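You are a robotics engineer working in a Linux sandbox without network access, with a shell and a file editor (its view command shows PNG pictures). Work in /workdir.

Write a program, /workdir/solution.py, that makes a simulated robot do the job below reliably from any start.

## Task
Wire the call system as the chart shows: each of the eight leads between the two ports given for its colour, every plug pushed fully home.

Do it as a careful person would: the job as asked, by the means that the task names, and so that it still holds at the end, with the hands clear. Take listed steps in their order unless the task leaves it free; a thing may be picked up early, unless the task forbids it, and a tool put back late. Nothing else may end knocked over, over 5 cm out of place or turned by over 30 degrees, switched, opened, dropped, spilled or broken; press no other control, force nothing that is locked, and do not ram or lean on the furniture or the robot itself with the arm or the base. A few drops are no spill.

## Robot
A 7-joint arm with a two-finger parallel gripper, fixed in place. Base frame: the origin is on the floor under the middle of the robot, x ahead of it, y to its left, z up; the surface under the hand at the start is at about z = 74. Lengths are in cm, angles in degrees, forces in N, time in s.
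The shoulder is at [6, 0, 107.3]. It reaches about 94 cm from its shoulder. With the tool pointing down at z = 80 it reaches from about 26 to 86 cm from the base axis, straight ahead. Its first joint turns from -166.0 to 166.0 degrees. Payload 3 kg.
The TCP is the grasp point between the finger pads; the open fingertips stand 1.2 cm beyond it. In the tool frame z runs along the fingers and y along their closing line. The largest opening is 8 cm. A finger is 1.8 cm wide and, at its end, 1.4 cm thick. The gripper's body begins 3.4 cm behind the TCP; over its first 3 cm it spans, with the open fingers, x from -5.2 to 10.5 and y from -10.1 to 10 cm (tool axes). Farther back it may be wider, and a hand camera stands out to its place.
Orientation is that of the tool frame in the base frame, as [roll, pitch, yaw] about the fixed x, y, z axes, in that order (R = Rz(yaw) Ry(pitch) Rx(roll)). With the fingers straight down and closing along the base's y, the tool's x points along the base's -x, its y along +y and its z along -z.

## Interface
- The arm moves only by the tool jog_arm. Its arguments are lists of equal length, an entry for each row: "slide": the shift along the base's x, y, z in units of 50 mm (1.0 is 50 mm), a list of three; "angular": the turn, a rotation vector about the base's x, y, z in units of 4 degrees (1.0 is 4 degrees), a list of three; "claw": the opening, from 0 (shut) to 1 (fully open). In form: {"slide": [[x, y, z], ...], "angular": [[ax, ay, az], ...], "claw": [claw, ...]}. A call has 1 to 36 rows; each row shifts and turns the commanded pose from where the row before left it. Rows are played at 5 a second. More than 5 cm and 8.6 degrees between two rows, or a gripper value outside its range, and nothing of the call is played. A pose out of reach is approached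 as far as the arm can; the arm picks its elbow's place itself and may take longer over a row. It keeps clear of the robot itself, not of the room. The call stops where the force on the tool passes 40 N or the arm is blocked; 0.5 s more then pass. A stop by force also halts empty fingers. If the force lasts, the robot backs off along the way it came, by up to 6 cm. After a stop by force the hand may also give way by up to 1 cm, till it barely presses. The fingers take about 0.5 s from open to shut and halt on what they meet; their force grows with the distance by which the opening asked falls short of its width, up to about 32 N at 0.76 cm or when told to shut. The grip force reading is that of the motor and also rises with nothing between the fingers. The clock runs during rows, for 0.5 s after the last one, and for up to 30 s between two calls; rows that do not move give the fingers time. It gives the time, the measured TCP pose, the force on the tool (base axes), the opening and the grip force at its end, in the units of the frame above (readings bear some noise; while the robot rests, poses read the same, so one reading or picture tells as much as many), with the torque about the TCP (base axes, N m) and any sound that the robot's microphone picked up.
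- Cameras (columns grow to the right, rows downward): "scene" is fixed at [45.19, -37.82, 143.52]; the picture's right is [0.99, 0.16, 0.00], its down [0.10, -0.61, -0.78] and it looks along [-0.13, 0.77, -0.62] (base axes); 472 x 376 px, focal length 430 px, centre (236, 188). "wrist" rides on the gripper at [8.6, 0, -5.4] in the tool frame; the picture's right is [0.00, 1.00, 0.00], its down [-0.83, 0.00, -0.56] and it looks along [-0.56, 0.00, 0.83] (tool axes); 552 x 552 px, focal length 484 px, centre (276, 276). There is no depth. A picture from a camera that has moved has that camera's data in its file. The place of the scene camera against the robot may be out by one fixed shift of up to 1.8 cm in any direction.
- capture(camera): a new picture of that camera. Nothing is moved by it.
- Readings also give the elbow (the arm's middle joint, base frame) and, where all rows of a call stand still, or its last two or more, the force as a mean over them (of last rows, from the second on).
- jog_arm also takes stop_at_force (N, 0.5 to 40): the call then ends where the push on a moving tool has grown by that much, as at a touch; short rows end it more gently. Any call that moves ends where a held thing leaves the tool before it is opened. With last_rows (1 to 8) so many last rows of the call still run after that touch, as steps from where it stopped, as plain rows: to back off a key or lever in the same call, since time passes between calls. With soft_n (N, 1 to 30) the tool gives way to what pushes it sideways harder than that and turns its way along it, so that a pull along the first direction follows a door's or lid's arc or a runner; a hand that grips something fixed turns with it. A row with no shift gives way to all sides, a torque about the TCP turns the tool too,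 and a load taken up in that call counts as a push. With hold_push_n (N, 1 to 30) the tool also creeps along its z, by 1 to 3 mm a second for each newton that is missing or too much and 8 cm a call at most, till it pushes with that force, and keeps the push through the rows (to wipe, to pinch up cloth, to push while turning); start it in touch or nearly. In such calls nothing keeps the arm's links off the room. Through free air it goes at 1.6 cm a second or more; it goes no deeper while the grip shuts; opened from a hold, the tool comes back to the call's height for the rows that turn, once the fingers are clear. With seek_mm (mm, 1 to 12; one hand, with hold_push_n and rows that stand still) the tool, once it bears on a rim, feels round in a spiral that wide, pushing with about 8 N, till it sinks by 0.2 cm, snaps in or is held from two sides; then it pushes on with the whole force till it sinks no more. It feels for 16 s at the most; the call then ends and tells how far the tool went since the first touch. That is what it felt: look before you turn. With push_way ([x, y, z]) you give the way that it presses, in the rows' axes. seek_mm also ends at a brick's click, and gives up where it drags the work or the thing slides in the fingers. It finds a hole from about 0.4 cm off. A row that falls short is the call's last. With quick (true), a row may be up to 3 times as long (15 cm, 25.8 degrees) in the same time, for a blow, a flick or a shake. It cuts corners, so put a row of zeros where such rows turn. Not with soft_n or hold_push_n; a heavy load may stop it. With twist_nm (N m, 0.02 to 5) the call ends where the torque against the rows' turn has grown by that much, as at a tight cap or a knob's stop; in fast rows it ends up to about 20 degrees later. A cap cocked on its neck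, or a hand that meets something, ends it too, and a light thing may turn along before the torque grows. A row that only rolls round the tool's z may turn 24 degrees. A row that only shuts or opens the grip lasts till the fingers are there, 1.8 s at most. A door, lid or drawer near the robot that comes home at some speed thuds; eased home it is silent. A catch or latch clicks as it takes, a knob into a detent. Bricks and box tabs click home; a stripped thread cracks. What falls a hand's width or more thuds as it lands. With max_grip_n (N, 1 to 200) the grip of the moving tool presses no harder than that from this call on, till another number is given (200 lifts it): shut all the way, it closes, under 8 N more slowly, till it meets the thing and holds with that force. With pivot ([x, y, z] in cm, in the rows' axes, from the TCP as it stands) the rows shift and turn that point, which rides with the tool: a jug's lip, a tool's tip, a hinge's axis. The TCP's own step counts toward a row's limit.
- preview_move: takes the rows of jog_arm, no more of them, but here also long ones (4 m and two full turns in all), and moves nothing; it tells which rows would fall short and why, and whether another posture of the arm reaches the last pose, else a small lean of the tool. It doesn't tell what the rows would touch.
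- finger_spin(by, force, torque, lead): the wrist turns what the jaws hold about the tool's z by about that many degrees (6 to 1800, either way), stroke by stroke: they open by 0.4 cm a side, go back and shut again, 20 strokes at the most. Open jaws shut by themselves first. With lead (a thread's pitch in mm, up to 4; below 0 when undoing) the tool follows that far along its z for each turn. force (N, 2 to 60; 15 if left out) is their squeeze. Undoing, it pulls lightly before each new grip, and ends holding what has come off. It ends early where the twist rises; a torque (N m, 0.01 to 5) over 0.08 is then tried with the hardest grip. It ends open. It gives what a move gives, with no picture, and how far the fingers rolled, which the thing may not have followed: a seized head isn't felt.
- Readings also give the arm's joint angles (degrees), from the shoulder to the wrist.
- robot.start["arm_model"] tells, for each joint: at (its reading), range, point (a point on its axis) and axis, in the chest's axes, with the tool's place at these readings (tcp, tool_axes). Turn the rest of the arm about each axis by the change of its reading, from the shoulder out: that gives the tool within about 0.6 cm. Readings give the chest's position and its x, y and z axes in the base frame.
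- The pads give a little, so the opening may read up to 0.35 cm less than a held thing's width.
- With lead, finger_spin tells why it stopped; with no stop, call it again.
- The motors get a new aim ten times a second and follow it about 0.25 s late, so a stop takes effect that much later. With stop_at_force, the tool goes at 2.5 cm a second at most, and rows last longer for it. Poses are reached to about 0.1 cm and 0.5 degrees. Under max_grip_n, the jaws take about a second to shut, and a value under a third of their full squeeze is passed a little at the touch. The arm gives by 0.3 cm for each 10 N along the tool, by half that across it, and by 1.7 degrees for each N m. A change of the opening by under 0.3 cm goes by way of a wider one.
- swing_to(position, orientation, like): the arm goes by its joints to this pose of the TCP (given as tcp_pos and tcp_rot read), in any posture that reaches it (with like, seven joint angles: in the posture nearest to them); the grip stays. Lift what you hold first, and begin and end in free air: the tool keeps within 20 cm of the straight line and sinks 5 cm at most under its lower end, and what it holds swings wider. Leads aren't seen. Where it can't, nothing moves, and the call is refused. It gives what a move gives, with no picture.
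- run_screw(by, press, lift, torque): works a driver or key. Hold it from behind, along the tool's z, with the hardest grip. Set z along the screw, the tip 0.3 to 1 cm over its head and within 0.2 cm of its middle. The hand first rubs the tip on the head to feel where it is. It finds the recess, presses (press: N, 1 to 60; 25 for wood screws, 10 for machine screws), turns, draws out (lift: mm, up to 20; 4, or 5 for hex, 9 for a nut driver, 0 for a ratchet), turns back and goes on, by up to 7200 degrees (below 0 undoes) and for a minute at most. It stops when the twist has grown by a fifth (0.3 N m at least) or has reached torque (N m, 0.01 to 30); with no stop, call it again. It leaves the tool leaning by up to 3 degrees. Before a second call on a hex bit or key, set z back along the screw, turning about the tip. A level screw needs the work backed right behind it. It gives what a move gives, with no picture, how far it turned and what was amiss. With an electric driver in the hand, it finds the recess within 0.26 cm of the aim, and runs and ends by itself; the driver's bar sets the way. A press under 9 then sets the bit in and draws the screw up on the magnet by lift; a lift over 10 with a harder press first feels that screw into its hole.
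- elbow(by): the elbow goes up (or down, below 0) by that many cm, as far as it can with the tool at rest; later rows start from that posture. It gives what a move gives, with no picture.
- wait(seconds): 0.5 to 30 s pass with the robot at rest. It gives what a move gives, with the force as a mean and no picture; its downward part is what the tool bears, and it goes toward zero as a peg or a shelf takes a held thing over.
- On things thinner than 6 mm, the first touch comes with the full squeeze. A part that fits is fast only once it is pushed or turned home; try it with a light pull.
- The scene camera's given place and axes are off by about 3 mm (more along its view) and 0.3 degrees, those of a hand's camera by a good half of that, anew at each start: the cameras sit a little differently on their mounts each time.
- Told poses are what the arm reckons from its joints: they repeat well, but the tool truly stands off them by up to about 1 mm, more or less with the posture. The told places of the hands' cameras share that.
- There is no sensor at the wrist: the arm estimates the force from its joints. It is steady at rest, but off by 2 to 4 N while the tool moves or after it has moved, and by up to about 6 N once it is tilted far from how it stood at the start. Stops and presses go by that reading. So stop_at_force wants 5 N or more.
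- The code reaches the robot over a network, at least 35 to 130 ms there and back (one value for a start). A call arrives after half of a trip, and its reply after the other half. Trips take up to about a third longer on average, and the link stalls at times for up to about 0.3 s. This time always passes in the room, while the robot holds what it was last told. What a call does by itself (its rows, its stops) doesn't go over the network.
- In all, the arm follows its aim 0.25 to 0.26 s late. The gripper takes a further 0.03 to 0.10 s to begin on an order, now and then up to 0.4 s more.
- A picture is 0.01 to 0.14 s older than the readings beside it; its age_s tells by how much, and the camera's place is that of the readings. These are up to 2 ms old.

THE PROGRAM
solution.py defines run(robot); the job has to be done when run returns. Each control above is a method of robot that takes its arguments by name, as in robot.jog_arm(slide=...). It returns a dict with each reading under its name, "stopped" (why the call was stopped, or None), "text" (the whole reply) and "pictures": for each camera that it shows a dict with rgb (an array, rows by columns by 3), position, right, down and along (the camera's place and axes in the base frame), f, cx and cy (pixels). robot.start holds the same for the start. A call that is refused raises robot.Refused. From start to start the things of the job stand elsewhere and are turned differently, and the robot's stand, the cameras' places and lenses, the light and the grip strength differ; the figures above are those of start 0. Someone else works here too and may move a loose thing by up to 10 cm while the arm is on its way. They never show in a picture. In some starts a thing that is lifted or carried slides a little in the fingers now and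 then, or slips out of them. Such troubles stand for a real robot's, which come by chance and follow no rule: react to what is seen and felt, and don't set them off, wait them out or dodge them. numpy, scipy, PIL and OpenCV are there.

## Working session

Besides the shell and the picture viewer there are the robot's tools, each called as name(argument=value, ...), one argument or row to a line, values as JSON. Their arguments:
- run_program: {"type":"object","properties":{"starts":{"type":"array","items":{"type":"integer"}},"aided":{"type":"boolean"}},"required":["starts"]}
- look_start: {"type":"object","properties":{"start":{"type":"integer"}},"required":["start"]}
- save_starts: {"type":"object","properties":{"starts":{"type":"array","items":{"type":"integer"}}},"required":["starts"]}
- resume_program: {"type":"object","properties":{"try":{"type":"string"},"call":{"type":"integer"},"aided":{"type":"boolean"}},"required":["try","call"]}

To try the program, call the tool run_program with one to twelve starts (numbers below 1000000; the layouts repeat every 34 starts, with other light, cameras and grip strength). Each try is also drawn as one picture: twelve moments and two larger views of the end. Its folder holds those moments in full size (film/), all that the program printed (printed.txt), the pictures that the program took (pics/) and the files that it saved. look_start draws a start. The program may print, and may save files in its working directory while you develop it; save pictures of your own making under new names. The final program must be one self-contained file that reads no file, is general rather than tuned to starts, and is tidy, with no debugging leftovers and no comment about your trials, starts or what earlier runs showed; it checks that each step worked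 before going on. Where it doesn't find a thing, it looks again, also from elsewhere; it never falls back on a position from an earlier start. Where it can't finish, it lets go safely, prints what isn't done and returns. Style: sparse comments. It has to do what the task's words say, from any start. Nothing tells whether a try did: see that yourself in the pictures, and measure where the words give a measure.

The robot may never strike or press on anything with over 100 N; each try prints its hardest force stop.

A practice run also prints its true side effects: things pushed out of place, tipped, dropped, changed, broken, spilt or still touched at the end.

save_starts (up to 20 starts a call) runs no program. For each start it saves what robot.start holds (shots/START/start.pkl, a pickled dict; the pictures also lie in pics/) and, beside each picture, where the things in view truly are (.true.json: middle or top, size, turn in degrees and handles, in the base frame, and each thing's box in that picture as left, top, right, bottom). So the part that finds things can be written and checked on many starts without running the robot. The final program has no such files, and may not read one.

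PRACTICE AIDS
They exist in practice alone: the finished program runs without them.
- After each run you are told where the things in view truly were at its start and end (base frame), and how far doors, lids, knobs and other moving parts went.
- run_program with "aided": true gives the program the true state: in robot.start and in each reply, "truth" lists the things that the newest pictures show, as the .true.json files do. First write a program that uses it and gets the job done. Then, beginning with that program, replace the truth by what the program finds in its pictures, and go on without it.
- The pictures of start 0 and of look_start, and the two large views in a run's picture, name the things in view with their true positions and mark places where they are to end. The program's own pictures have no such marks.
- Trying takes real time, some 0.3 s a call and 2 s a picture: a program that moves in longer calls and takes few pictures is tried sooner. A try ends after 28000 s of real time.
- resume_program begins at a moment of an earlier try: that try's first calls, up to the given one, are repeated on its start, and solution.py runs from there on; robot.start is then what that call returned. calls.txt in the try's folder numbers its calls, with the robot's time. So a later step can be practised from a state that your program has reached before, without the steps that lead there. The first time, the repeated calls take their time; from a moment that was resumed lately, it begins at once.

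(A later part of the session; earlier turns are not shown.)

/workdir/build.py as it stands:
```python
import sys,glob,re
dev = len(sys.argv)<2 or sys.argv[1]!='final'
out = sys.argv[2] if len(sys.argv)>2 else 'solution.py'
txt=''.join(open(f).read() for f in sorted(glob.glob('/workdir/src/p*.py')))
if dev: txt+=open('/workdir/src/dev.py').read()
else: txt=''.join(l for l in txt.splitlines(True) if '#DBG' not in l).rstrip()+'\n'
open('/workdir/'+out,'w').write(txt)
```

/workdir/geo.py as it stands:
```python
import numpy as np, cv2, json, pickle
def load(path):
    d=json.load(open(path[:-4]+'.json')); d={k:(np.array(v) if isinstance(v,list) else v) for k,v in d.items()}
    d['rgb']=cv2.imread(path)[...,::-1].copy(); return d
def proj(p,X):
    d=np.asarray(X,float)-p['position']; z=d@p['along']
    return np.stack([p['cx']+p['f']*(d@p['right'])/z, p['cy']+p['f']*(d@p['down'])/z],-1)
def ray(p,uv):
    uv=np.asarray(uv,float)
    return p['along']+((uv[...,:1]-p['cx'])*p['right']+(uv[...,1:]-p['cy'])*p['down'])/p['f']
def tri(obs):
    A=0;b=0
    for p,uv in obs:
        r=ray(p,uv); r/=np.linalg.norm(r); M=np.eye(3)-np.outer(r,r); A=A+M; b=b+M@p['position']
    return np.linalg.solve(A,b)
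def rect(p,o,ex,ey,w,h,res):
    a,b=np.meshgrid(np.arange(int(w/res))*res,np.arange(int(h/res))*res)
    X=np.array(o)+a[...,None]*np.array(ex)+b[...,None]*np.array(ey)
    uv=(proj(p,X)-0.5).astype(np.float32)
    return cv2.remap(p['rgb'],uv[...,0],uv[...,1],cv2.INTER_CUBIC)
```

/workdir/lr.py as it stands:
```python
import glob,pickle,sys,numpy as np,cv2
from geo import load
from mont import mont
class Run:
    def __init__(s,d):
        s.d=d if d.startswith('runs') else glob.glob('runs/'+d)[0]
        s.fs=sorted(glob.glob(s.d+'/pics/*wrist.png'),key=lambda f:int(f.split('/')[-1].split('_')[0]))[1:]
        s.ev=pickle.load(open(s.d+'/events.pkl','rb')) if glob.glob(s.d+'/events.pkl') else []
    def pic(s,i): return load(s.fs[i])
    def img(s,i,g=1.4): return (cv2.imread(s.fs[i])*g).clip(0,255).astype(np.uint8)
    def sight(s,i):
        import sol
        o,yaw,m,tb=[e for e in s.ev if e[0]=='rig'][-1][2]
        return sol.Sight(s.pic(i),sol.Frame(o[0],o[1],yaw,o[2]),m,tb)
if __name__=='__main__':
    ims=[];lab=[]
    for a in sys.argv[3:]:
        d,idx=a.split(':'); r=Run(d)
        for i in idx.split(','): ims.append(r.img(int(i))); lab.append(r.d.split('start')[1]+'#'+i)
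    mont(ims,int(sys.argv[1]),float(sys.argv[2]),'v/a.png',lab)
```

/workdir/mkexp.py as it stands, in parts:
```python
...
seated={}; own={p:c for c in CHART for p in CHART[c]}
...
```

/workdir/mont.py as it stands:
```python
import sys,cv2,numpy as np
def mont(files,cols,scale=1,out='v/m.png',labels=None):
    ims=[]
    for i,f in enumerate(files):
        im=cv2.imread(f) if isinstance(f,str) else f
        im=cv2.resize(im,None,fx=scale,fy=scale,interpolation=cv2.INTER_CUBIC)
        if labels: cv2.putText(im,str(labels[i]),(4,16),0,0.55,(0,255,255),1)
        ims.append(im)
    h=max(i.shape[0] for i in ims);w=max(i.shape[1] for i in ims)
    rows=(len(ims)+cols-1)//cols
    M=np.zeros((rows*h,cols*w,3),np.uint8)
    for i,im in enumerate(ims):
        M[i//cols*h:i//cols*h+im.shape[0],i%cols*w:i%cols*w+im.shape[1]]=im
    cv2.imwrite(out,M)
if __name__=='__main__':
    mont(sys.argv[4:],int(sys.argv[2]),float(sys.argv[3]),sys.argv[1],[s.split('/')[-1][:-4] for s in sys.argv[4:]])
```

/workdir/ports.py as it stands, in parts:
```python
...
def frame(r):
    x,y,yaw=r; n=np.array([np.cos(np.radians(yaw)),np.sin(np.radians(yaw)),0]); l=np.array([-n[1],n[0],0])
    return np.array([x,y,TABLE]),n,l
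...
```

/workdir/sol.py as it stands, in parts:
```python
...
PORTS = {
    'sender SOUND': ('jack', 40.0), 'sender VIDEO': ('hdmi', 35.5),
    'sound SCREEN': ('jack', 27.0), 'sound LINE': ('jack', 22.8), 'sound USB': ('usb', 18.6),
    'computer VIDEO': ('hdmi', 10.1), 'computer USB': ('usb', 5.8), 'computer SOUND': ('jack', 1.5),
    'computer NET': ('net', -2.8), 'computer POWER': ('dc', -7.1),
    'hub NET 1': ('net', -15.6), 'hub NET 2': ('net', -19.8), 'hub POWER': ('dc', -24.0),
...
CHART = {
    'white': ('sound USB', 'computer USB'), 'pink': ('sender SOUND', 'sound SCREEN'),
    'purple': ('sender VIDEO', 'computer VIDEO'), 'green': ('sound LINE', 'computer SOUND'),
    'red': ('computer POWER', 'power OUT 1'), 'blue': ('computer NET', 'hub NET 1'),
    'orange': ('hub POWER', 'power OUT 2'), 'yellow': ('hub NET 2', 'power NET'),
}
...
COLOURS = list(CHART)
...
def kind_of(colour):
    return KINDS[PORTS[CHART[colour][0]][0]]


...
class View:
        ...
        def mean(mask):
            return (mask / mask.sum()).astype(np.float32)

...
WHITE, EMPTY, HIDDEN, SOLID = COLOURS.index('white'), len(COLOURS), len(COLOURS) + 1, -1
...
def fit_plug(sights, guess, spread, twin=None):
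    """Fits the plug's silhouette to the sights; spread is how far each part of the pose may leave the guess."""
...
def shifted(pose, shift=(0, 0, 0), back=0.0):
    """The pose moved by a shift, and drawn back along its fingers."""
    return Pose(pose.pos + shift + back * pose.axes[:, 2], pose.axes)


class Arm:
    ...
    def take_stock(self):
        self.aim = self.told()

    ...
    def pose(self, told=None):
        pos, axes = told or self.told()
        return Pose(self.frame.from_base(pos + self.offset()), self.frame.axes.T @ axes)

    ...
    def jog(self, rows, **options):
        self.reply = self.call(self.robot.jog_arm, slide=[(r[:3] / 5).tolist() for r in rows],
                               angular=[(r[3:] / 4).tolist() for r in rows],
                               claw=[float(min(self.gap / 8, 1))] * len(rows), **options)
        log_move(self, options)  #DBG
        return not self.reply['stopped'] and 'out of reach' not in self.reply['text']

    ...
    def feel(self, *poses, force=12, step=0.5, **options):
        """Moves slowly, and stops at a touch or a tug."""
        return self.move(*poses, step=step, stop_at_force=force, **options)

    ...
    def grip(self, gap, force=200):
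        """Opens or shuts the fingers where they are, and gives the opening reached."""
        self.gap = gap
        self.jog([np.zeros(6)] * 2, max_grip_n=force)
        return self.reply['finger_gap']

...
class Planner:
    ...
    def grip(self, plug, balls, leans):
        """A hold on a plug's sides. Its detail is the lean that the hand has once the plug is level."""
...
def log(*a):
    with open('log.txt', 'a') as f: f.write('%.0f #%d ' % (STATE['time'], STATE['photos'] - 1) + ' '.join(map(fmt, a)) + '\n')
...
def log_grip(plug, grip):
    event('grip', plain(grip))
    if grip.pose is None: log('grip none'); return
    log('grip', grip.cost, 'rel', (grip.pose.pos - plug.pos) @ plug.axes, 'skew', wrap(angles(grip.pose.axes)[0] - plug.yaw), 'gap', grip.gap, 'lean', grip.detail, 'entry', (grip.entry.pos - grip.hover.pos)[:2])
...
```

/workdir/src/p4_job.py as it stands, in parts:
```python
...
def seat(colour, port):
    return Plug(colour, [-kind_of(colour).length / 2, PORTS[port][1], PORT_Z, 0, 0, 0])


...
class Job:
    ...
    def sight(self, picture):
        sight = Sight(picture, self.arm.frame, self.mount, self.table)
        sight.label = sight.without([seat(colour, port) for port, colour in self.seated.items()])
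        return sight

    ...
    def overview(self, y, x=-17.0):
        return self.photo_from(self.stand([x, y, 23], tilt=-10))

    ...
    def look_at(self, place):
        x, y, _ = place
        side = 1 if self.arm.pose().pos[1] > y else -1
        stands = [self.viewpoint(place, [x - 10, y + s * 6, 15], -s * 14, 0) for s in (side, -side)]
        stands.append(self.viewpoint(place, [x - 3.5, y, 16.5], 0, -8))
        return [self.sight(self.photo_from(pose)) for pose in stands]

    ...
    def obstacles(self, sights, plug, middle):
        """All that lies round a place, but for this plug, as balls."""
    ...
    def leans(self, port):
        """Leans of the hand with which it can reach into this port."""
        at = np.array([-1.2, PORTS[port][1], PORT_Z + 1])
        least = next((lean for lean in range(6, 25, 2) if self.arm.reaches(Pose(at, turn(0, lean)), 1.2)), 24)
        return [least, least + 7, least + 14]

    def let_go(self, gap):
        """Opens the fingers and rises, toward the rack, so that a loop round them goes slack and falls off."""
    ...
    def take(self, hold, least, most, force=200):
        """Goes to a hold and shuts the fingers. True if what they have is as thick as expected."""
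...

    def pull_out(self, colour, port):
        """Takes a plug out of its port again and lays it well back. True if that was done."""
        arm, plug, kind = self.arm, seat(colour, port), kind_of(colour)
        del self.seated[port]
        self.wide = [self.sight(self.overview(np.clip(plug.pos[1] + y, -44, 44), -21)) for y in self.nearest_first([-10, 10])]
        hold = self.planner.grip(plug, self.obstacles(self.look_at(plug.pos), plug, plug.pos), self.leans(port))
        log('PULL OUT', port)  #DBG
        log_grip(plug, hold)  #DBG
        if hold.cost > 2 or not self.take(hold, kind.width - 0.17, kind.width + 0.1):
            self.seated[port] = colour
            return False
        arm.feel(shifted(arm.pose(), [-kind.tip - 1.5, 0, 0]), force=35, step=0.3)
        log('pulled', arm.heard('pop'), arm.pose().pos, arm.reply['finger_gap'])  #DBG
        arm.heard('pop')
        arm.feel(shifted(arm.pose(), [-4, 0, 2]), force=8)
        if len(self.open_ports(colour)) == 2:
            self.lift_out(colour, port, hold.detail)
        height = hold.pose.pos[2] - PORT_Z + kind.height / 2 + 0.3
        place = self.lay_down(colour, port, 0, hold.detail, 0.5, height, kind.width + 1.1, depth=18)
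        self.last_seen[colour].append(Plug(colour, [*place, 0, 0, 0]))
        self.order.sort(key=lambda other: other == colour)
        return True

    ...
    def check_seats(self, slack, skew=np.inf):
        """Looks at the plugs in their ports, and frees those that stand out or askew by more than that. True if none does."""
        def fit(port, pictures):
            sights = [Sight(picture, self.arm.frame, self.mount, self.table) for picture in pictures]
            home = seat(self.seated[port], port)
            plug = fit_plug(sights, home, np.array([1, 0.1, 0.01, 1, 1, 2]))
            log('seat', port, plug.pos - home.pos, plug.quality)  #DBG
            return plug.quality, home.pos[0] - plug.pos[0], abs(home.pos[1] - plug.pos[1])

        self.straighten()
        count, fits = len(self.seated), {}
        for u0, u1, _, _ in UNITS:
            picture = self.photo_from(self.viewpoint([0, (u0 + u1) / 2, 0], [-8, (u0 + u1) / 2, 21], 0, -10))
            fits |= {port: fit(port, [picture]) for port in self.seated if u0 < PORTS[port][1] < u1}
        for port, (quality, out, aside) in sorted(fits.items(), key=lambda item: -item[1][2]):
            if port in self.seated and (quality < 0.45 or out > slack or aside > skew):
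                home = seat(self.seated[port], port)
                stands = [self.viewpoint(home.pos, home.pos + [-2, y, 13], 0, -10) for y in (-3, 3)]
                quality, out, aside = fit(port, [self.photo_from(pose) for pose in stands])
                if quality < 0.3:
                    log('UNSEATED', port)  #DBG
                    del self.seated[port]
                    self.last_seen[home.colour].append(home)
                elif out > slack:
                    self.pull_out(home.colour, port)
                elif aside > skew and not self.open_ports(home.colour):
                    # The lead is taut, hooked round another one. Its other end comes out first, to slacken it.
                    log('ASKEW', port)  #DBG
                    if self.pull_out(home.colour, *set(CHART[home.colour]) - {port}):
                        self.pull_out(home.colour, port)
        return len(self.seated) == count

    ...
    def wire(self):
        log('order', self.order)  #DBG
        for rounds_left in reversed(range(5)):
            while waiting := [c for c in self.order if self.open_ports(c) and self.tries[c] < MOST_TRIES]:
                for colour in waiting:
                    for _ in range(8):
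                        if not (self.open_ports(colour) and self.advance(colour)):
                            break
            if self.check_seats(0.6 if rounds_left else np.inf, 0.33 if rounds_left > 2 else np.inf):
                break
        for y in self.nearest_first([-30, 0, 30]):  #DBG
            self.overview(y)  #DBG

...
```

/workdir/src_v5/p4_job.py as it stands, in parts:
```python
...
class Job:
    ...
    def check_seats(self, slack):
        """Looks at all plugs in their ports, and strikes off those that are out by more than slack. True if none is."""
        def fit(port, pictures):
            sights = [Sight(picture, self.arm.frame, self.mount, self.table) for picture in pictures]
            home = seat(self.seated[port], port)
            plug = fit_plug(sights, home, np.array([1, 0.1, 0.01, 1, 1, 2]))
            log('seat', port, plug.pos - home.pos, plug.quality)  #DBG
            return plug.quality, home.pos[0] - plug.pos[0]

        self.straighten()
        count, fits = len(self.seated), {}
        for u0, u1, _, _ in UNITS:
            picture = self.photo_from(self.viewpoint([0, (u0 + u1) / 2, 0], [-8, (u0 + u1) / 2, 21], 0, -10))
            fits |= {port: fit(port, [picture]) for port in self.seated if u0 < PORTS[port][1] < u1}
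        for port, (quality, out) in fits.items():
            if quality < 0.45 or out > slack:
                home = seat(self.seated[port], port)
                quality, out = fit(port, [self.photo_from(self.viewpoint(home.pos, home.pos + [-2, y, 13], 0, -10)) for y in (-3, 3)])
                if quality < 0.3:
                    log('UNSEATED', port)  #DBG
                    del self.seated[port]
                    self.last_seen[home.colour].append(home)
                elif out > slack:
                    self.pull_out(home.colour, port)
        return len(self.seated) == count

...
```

```bash
cd /workdir && cut -c1-220 runs/035_start24/log.txt | sed -n '19,200p' | grep -v 'seat .* \[-\?0\.[012][0-9] -\?0\.[01]'; N=$(tail -1 runs/035_start24/log.txt | cut -d' ' -f2 | tr -d '#'); python3 lr.py 3 0.9 035_start24:$((N+1)),$((N+2)),$((N+3))
```

```text
942 #0 seat sender SOUND [-0.36 -0.08 -0.00] 0.62
952 #4 seat power OUT 1 [0.08 0.53 0.00] 0.62
955 #6 seat power OUT 1 [0.01 0.39 -0.00] 0.74
955 #6 ASKEW power OUT 1
966 #11 PULL OUT computer POWER
966 #11 grip 0.00 rel [-0.46 0.00 1.01] skew 0.00 gap 2.11 lean 6 entry [0.00 0.00]
975 #11 take 1.09 [-0.00 0.00 -0.03] (1.90 1.40 0.00)
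977 #11   !move [-4.37 -7.10 4.49] pop (2.70 -0.10 0.80) None
977 #11 pulled True [-4.37 -7.10 4.49] 1.09
979 #11 spot -21.00 -17.00 hand [-21.45 -17.21 1.87] [25.00 6.00] 0.65
984 #11   !move [-12.49 -10.51 6.44] None (3.00 3.10 0.70) stopped in row 18: the force on the tool changed by as much as was asked; the commanded pose now lies on the row's line, as far along as the tool got
1008 #17 PULL OUT power OUT 1
1008 #17 grip 0.00 rel [-0.46 0.00 1.01] skew 0.00 gap 2.11 lean 6 entry [0.00 0.00]
1016 #17 take 1.09 [-0.10 -0.02 0.04] (1.30 1.70 0.30)
1019 #17   !move [-4.50 -31.52 4.51] pop (2.50 2.00 -0.10) None
1019 #17 pulled True [-4.50 -31.52 4.51] 1.09
1037 #17   !move [-12.31 -16.66 36.18] None (3.10 3.10 -6.00) stopped in row 34: the force on the tool changed by as much as was asked; the commanded pose now lies on the row's line, as far along as the tool got
1037 #17 LIFTED [-12.31 -16.66 36.18]
1037 #17 spot -25.00 -27.00 hand [-25.50 -27.00 1.87] [0.00 6.00] 0.70
1040 #17   !move [-15.74 -19.79 36.17] None (2.90 2.50 -4.00) stopped in row 15: the force on the tool changed by as much as was asked; the commanded pose now lies on the row's line, as far along as the tool got
1055 #18   !move [-14.28 -18.58 3.93] None (2.80 -1.60 4.40) stopped in row 31: the force on the tool changed by as much as was asked; the commanded pose now lies on the row's line, as far along as the tool got
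1074 #21 find red 3 (([-15.47 -5.26 0.78 -42.06] 0.56) ([-9.21 -21.69 0.45 38.52] 0.70))
1081 #24 inspect red [-9.29 -21.68 0.60 36.98 -0.31 2.07] 0.69 
1081 #24 grip 0.64 rel [-0.06 0.04 1.01] skew 0.00 gap 2.11 lean 6 entry [-1.05 1.82]
1092 #24 take 1.09 [-0.01 0.05 0.04] (3.10 0.80 0.10)
1106 #25 held [-0.07 -0.00 -1.05] 1.09
1111 #25 insert True [-0.10 0.03 0.00] it sank and bears again, or is h
1111 #25 SEATED power OUT 1 15
1124 #26 find red 1 (([-13.70 -8.31 0.57 -47.60] 0.84))
1129 #29 inspect red [-13.68 -8.36 0.52 -47.48 -1.09 0.90] 0.82 
1129 #29 grip 0.06 rel [-0.46 0.02 1.01] skew 0.00 gap 2.11 lean 6 entry [0.00 0.00]
1139 #29 take 1.09 [-0.01 -0.10 0.06] (1.70 2.10 1.10)
1149 #30 held [0.28 0.00 -1.11] 1.09
1155 #30 insert True [-0.08 -0.00 0.01] it sank and bears again, or is h
1155 #30 SEATED computer POWER 16
1168 #31 seat sender SOUND [-0.31 -0.06 -0.00] 0.61
```

View /workdir/v/a.png

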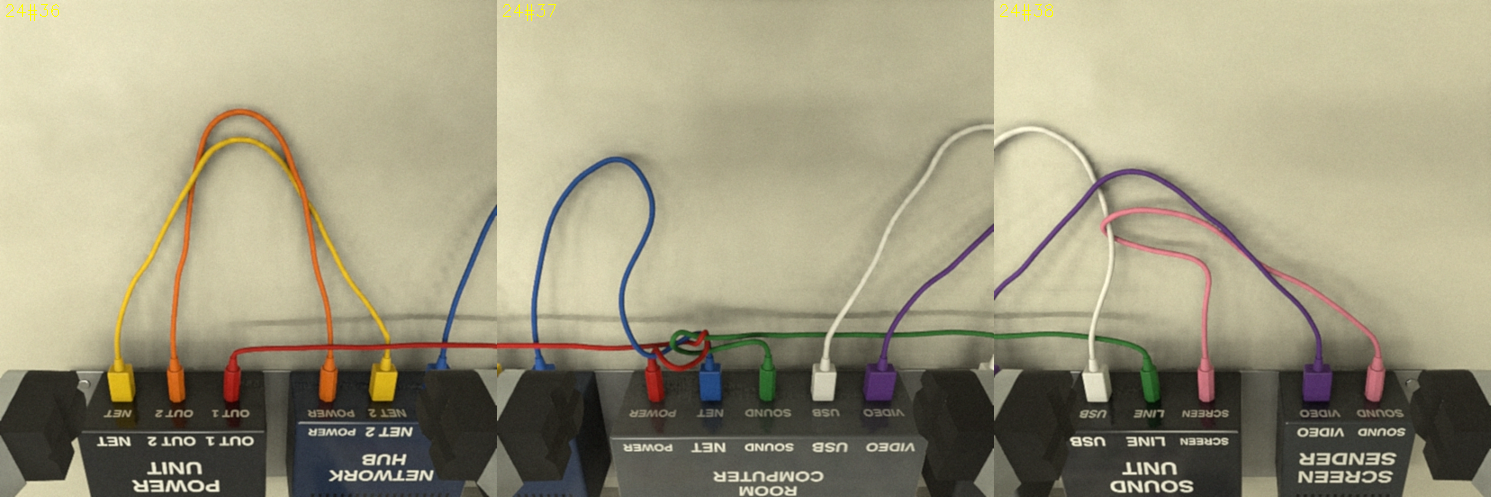

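```bash
cd /workdir && python3 lr.py 4 0.8 035_start24:5,11,12,13,14,17,18,19; grep -n 'power OUT 1' runs/033_start24/log.txt | head; grep -n -B8 'SEATED power OUT 1' runs/033_start24/log.txt | cut -c1-200
```

```text
38:281 #38 SEATED power OUT 1 5
150:950 #120 seat power OUT 1 [0.05 0.52 0.00] 0.61
30-224 #33 insert True [-0.00 0.03 0.02] it sank and bears again, or is h
31-224 #33 SEATED hub POWER 4
32-236 #34 find red 1 (([-10.06 -1.44 0.55 -20.90] 0.86) ([-11.46 -5.68 0.58 -14.03] 0.88))
33-242 #37 inspect red [-11.43 -5.75 0.52 -14.13 0.76 -3.98] 0.85 
34-242 #37 grip 0.00 rel [-0.46 -0.07 1.01] skew 0.00 gap 2.11 lean 6 entry [0.00 0.00]
35-253 #37 take 1.09 [-0.05 -0.01 0.03] (1.80 -0.10 1.10)
36-276 #38 held [0.39 0.00 -1.09] 1.09
37-281 #38 insert True [-0.05 0.01 -0.02] it sank and bears again, or is h
38:281 #38 SEATED power OUT 1 5
```

View /workdir/v/a.png

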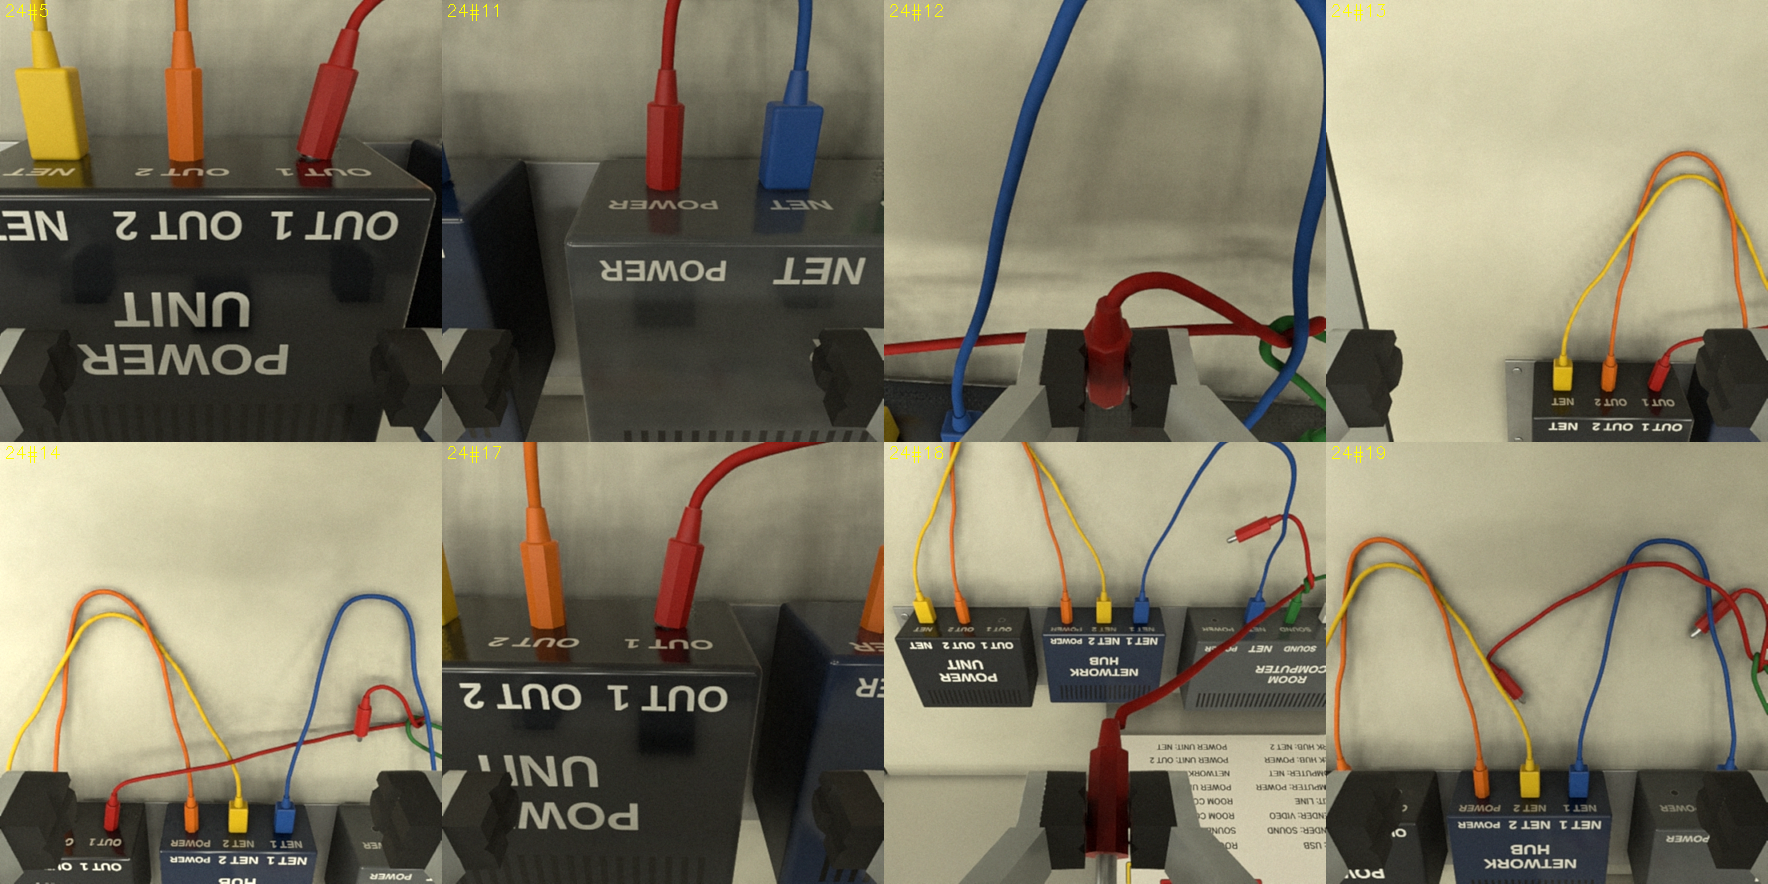

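```bash
cd /workdir && python3 - <<'E'
p='src/p4_job.py'; s=open(p).read()
old=s[s.index("    def pull_out(self, colour, port):"):s.index("        arm.feel(shifted(arm.pose(), [-kind.tip - 1.5, 0, 0]), force=35")]
new='''    def take_seated(self, port, aside=0.0):
        """Grips a plug that is in its port. Gives the hold, or None."""
        plug, colour = seat(self.seated[port], port), self.seated.pop(port)
        hold = self.planner.grip(plug, self.obstacles(self.look_at(plug.pos), plug, plug.pos), self.leans(port))
        log_grip(plug, hold)  #DBG
        held = hold.cost < 2 and self.take(hold._replace(gap=hold.gap + 2 * aside), plug.kind.width - 0.17, plug.kind.width + 0.1)
        self.seated[port] = colour
        return hold if held else None

    def press_home(self, port, aside):
        """Squares up a plug that a tug has left askew in its port, and presses it in again."""
        log('PRESS', port)  #DBG
        if self.take_seated(port, aside):
            self.arm.jog([np.zeros(6)] * 8, hold_push_n=14, push_way=self.arm.frame.axes[:, 0].tolist())
            self.arm.take_stock()
            log('pressed', self.arm.pose().pos, self.arm.reply['contact_force'], self.arm.reply['stopped'])  #DBG
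            self.let_go(kind_of(self.seated[port]).width + 1.1)

    def pull_out(self, colour, port):
        """Takes a plug out of its port again and lays it well back. True if that was done."""
        arm, kind = self.arm, kind_of(colour)
        log('PULL OUT', port)  #DBG
        self.wide = [self.sight(self.overview(np.clip(PORTS[port][1] + y, -44, 44), -21)) for y in (-10, 10)]
        hold = self.take_seated(port)
        if hold is None:
            return False
        del self.seated[port]
'''
s=s.replace(old,new)
old=s[s.index("                elif aside > skew and not"):s.index("        return len(self.seated) == count")]
s=s.replace(old,'''                elif aside > skew:
                    self.press_home(port, aside)
                else:
                    continue
                sound = False
''').replace("        return len(self.seated) == count","        return sound").replace("count, fits = len(self.seated), {}","sound, fits = True, {}")
s=s.replace("in sorted(fits.items(), key=lambda item: -item[1][2]):","in fits.items():").replace("if port in self.seated and (quality < 0.45 or out > slack or aside > skew):","if quality < 0.45 or out > slack or aside > skew:")
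s=s.replace('"""Looks at the plugs in their ports, and frees those that stand out or askew by more than that. True if none does."""','"""Looks at the plugs in their ports, and sees to those that stand out or askew by more than that. True if none does."""')
s=s.replace("0.33 if rounds_left > 2","0.25 if rounds_left > 2")
open(p,'w').write(s)
E
python3 mkexp.py 033_start24 941
```

```text
['437', '939.6', 's', 'capture'] 16
```

resume_program(
  try="033_start24",
  call=437,
)

```text
start 24: the program ran to its end; ended at 1004 s after 46 calls; force stops 0; side effects: none; picture: runs/036_start24/film.png
truly, at the start (base frame, cm): white lead middle [42.0, 42.3, 74.3]; white plug middle [52.9, 48.0, 74.6], turned -69.0 degrees; white plug middle [53.6, 43.9, 74.6], turned -73.0 degrees; pink lead middle [39.0, 36.8, 74.3]; pink plug middle [50.5, 38.5, 74.6], turned -94.0 degrees; pink plug middle [51.5, 34.7, 74.6], turned -90.0 degrees; purple lead middle [39.6, 27.0, 74.3]; purple plug middle [51.5, 28.5, 74.6], turned -93.0 degrees; purple plug middle [51.3, 24.1, 74.6], turned -93.0 degrees; green lead middle [37.3, 12.4, 74.4]; green plug middle [47.6, 18.5, 74.6], turned -73.0 degrees; green plug middle [49.6, 14.4, 74.6], turned -72.0 degrees; red lead middle [37.0, 10.4, 74.4]; red plug middle [49.0, 9.0, 74.6], turned -111.0 degrees; red plug middle [47.6, 4.8, 74.6], turned -104.0 degrees; blue lead middle [32.6, -4.6, 74.3]
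truly, at the end (base frame, cm): white lead middle [46.7, 24.9, 75.6]; white plug middle [57.6, 29.1, 77.5], turned -90.0 degrees; white plug middle [57.6, 16.3, 77.5], turned -90.0 degrees; pink lead middle [48.9, 39.2, 76.1]; pink plug middle [57.8, 50.5, 77.5], turned -89.0 degrees; pink plug middle [57.8, 37.5, 77.5], turned -90.0 degrees; purple lead middle [47.9, 33.2, 76.0]; purple plug middle [57.6, 46.0, 77.5], turned -90.0 degrees; purple plug middle [57.6, 20.7, 77.5], turned -90.0 degrees; green lead middle [52.1, 16.6, 76.1]; green plug middle [57.9, 33.2, 77.5], turned -88.0 degrees; green plug middle [57.9, 12.0, 77.5], turned -90.0 degrees; red lead middle [51.8, -4.0, 76.6]; red plug middle [57.6, 3.4, 77.6], turned -89.0 degrees; red plug middle [57.7, -20.8, 77.5], turned -94.0 degrees; blue lead middle [46.2, 1.1, 75.9]
```

```bash
cd /workdir && cut -c1-220 runs/036_start24/log.txt | sed -n '19,200p' | grep -v 'seat [^p].* \[-\?0\.[012][0-9] -\?0\.[01]'
```

```text
942 #0 seat sender SOUND [-0.36 -0.08 -0.00] 0.62
952 #4 seat power NET [0.09 -0.02 -0.00] 0.72
952 #4 seat power OUT 2 [-0.13 -0.01 0.00] 0.66
952 #4 seat power OUT 1 [0.09 0.52 0.00] 0.63
955 #6 seat power OUT 1 [0.02 0.40 0.00] 0.75
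955 #6 PRESS power OUT 1
960 #9 grip 0.00 rel [-0.46 0.00 1.01] skew 0.00 gap 2.11 lean 6 entry [0.00 0.00]
969 #9 take 1.11 [-0.10 0.02 -0.08] (-3.20 2.80 0.10)
971 #9 pressed [-1.84 -31.51 4.41] (-16.20 1.00 5.30) None
986 #10 seat sender SOUND [-0.31 -0.09 -0.00] 0.62
996 #14 seat power NET [0.08 -0.01 -0.00] 0.72
996 #14 seat power OUT 2 [-0.20 -0.00 -0.00] 0.65
996 #14 seat power OUT 1 [0.05 0.20 0.00] 0.66
```

```bash
cd /workdir && python3 build.py dev sol.py && cat lr.py && cat > t24.py <<'E'
import sys,glob,pickle,json,re,numpy as np,collections
from multiprocessing import Pool
from PIL import Image
import sol
from sol import *
def pics(run):
    fs=sorted(glob.glob('runs/%s/pics/*_wrist.png'%run),key=lambda f:int(f.split('/')[-1].split('_')[0]))
    return fs
def load(f):
    d=json.load(open(f[:-4]+'.json')); d['rgb']=np.array(Image.open(f).convert('RGB')); return d
if __name__=='__main__':
    f=pics('033_start27'); print(len(f),f[:2],f[-1]); print({k:v for k,v in load(f[-1]).items() if k!='rgb'})
E
python3 t24.py; tail -3 runs/033_start27/log.txt; nproc
```

```text
import glob,pickle,sys,numpy as np,cv2
from geo import load
from mont import mont
class Run:
    def __init__(s,d):
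        s.d=d if d.startswith('runs') else glob.glob('runs/'+d)[0]
        s.fs=sorted(glob.glob(s.d+'/pics/*wrist.png'),key=lambda f:int(f.split('/')[-1].split('_')[0]))[1:]
        s.ev=pickle.load(open(s.d+'/events.pkl','rb')) if glob.glob(s.d+'/events.pkl') else []
    def pic(s,i): return load(s.fs[i])
    def img(s,i,g=1.4): return (cv2.imread(s.fs[i])*g).clip(0,255).astype(np.uint8)
    def sight(s,i):
        import sol
        o,yaw,m,tb=[e for e in s.ev if e[0]=='rig'][-1][2]
        return sol.Sight(s.pic(i),sol.Frame(o[0],o[1],yaw,o[2]),m,tb)
if __name__=='__main__':
    ims=[];lab=[]
    for a in sys.argv[3:]:
        d,idx=a.split(':'); r=Run(d)
        for i in idx.split(','): ims.append(r.img(int(i))); lab.append(r.d.split('start')[1]+'#'+i)
    mont(ims,int(sys.argv[1]),float(sys.argv[2]),'v/a.png',lab)
180 ['runs/033_start27/pics/000_wrist.png', 'runs/033_start27/pics/004_wrist.png'] runs/033_start27/pics/683_wrist.png
{'position': [9.96, 53.16, 103.92], 'right': [-0.7089, 0.7053, 0.0025], 'down': [0.6455, 0.6474, 0.4051], 'along': [0.2841, 0.2889, -0.9143], 'f': 484.2, 'cx': 276.0, 'cy': 276.0, 'age_s': 0.043}
1258 #175 seat power NET [0.04 -0.00 0.00] 0.71
1258 #175 seat power OUT 2 [-0.31 0.02 -0.00] 0.63
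1258 #175 seat power OUT 1 [0.04 0.04 -0.00] 0.65
2
```

```bash
cd /workdir && cat > t24.py <<'E'
import sys,glob,re,numpy as np,collections
from multiprocessing import Pool
from lr import Run
from sol import *
own={p:c for c in CHART for p in CHART[c]}
def one(d):
    r=Run(d); L=[l for l in open(r.d+'/log.txt') if ' seat ' in l][-16:]
    n=len(r.fs); cache={}
    def sight(i,un):
        if (i,un) not in cache:
            s=r.sight(i)
            if un:
                stack=np.array([s.maps[c] for c in COLOURS]); lab=np.where(stack.max(0)>0.5,stack.argmax(0),EMPTY).astype(np.uint8)
                lab[int(.71*552):]=HIDDEN; s.label=lab
            cache[i,un]=s
        return cache[i,un]
    out=[]
    for l in L:
        i=int(l.split()[1][1:]); port=re.search(r'seat (.*) \[',l)[1]; home=seat(own[port],port)
        j=min(range(n-3,n),key=lambda j:abs(abs(sight(j,0).pos[1]-home.pos[1])-8))
        row=[r.d[5:],port,own[port]]
        for un in (0,1):
            p=fit_plug([sight(i,un)],home,np.array([1,0.1,0.01,1,1,2])); row.append(np.r_[p.pos-home.pos,p.quality])
        out.append(row)
    return out
if __name__=='__main__':
    rows=sum(Pool(2).map(one,sorted(glob.glob('runs/033_start*'))),[])
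    np.set_printoptions(precision=2,suppress=True)
    for port in PORTS:
        a=np.array([r[3] for r in rows if r[1]==port]); b=np.array([r[4] for r in rows if r[1]==port])
        print('%-15s %-7s'%(port,own[port]),'x %.2f %.2f q %.2f | x %.2f %.2f q %.2f min %.2f'%(a[:,0].mean(),a[:,0].std(),a[:,3].mean(),b[:,0].mean(),b[:,0].std(),b[:,3].mean(),b[:,3].min()))
E
time python3 t24.py
```

```text
sender SOUND    pink    x -0.33 0.06 q 0.59 | x 0.23 0.05 q 0.71 min 0.69
sender VIDEO    purple  x 0.11 0.03 q 0.71 | x 0.24 0.05 q 0.84 min 0.80
sound SCREEN    pink    x -0.19 0.03 q 0.64 | x 0.23 0.09 q 0.72 min 0.69
sound LINE      green   x -0.00 0.03 q 0.66 | x 0.28 0.02 q 0.78 min 0.75
sound USB       white   x 0.21 0.08 q 0.68 | x -0.02 0.04 q 0.84 min 0.82
computer VIDEO  purple  x 0.10 0.02 q 0.77 | x 0.14 0.02 q 0.89 min 0.87
computer USB    white   x -0.03 0.02 q 0.72 | x -0.05 0.02 q 0.88 min 0.87
computer SOUND  green   x -0.01 0.04 q 0.66 | x 0.08 0.02 q 0.84 min 0.83
computer NET    blue    x 0.13 0.02 q 0.71 | x 0.16 0.03 q 0.87 min 0.86
computer POWER  red     x 0.08 0.02 q 0.66 | x 0.12 0.03 q 0.84 min 0.83
hub NET 1       blue    x 0.11 0.02 q 0.73 | x 0.34 0.02 q 0.76 min 0.75
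hub NET 2       yellow  x 0.02 0.03 q 0.71 | x 0.15 0.08 q 0.81 min 0.78
hub POWER       orange  x -0.00 0.03 q 0.66 | x 0.04 0.03 q 0.84 min 0.82
power OUT 1     red     x 0.04 0.04 q 0.66 | x 0.35 0.03 q 0.73 min 0.67
power OUT 2     orange  x -0.21 0.05 q 0.63 | x 0.31 0.03 q 0.71 min 0.70
power NET       yellow  x 0.07 0.04 q 0.72 | x 0.29 0.04 q 0.78 min 0.75
real	0m37.971s
user	1m12.795s
sys	0m1.434s
```

```bash
cd /workdir && awk '$1>=845 && $1<=905' runs/033_start32/log.txt | cut -c1-200;  awk '$1>=1160 && $1<=1230' runs/033_start32/log.txt | grep -v 'seat .* \[-\?0\.[012][0-9] -\?0\.[01]' | cut -c1-200; python3 lr.py 4 0.8 033_start32:110,111,112,113,116,117,160,161
```

```text
846 #106 inspect pink [-2.28 25.11 0.62 33.79 -0.12 14.37] 0.80 
846 #106 grip none
852 #109 pinch 0.58 [-11.08 22.10 1.28] [-6.21 -0.00] gap 1.50 head/behind (-6.21 9.60) entry [-0.35 0.61]
862 #109 take 0.36 [-0.02 -0.01 0.11] (0.30 -1.30 -0.70)
863 #109 spot -12.00 27.00 hand [-20.70 31.06 1.35] [-25.00 -0.00] 2.83
868 #109   !move [-16.41 27.22 2.28] pop (0.20 -0.80 -1.40) stopped in row 22: the force on the tool changed by as much as was asked; the commanded pose now lies on the row's line, as far along as the
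884 #111 seat sender VIDEO [0.12 0.13 -0.00] 0.74
884 #111 seat sender SOUND [-0.27 0.09 -0.00] 0.60
886 #112 seat sound LINE [-0.75 -0.01 0.00] 0.75
886 #112 seat sound USB [0.29 0.04 -0.00] 0.70
889 #113 seat computer POWER [0.12 0.11 -0.00] 0.65
889 #113 seat computer NET [0.15 0.03 -0.00] 0.71
889 #113 seat computer SOUND [0.01 0.09 -0.00] 0.65
889 #113 seat computer VIDEO [0.27 0.84 0.00] 0.47
889 #113 seat computer USB [-0.03 0.10 0.00] 0.73
892 #114 seat hub NET 2 [0.01 0.04 0.00] 0.71
892 #114 seat hub POWER [0.02 0.08 -0.00] 0.68
892 #114 seat hub NET 1 [0.10 0.06 -0.00] 0.74
894 #115 seat power NET [0.07 0.10 -0.00] 0.72
894 #115 seat power OUT 2 [-0.23 0.06 0.00] 0.65
894 #115 seat power OUT 1 [0.03 0.10 0.00] 0.67
900 #117 seat sound LINE [-0.03 0.03 -0.00] 0.78
904 #118 find pink 1 (([-2.73 21.95 0.63 -14.45] 0.88))
1161 #158 inspect pink [-16.88 24.11 0.51 -47.36 0.88 0.07] 0.79 
1161 #158 grip 0.72 rel [-0.46 0.00 1.01] skew 0.00 gap 1.67 lean 6 entry [0.00 0.00]
1171 #158 take 1.05 [0.09 0.08 0.11] (0.00 0.50 -0.20)
1182 #159 held [0.33 -0.00 -1.16] 1.05
1188 #159 insert True [-0.02 -0.01 0.01] it sank and bears again, or is h
1188 #159 SEATED sound SCREEN 16
1199 #160 seat sender SOUND [-0.35 0.13 0.00] 0.60
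1204 #162 seat computer VIDEO [2.05 0.00 0.00] 0.00
1216 #166 seat computer VIDEO [2.68 -0.00 0.00] 0.00
1216 #166 UNSEATED computer VIDEO
1220 #167 find purple 1 (([-6.40 17.85 0.52 -31.67] 0.87))
1226 #170 inspect purple [-6.57 17.58 0.73 -29.30 -10.98 1.22] 0.81 
1226 #170 grip 0.85 rel [-1.10 0.02 0.96] skew 0.00 gap 2.96 lean 20 entry [-0.00 -2.10]
```

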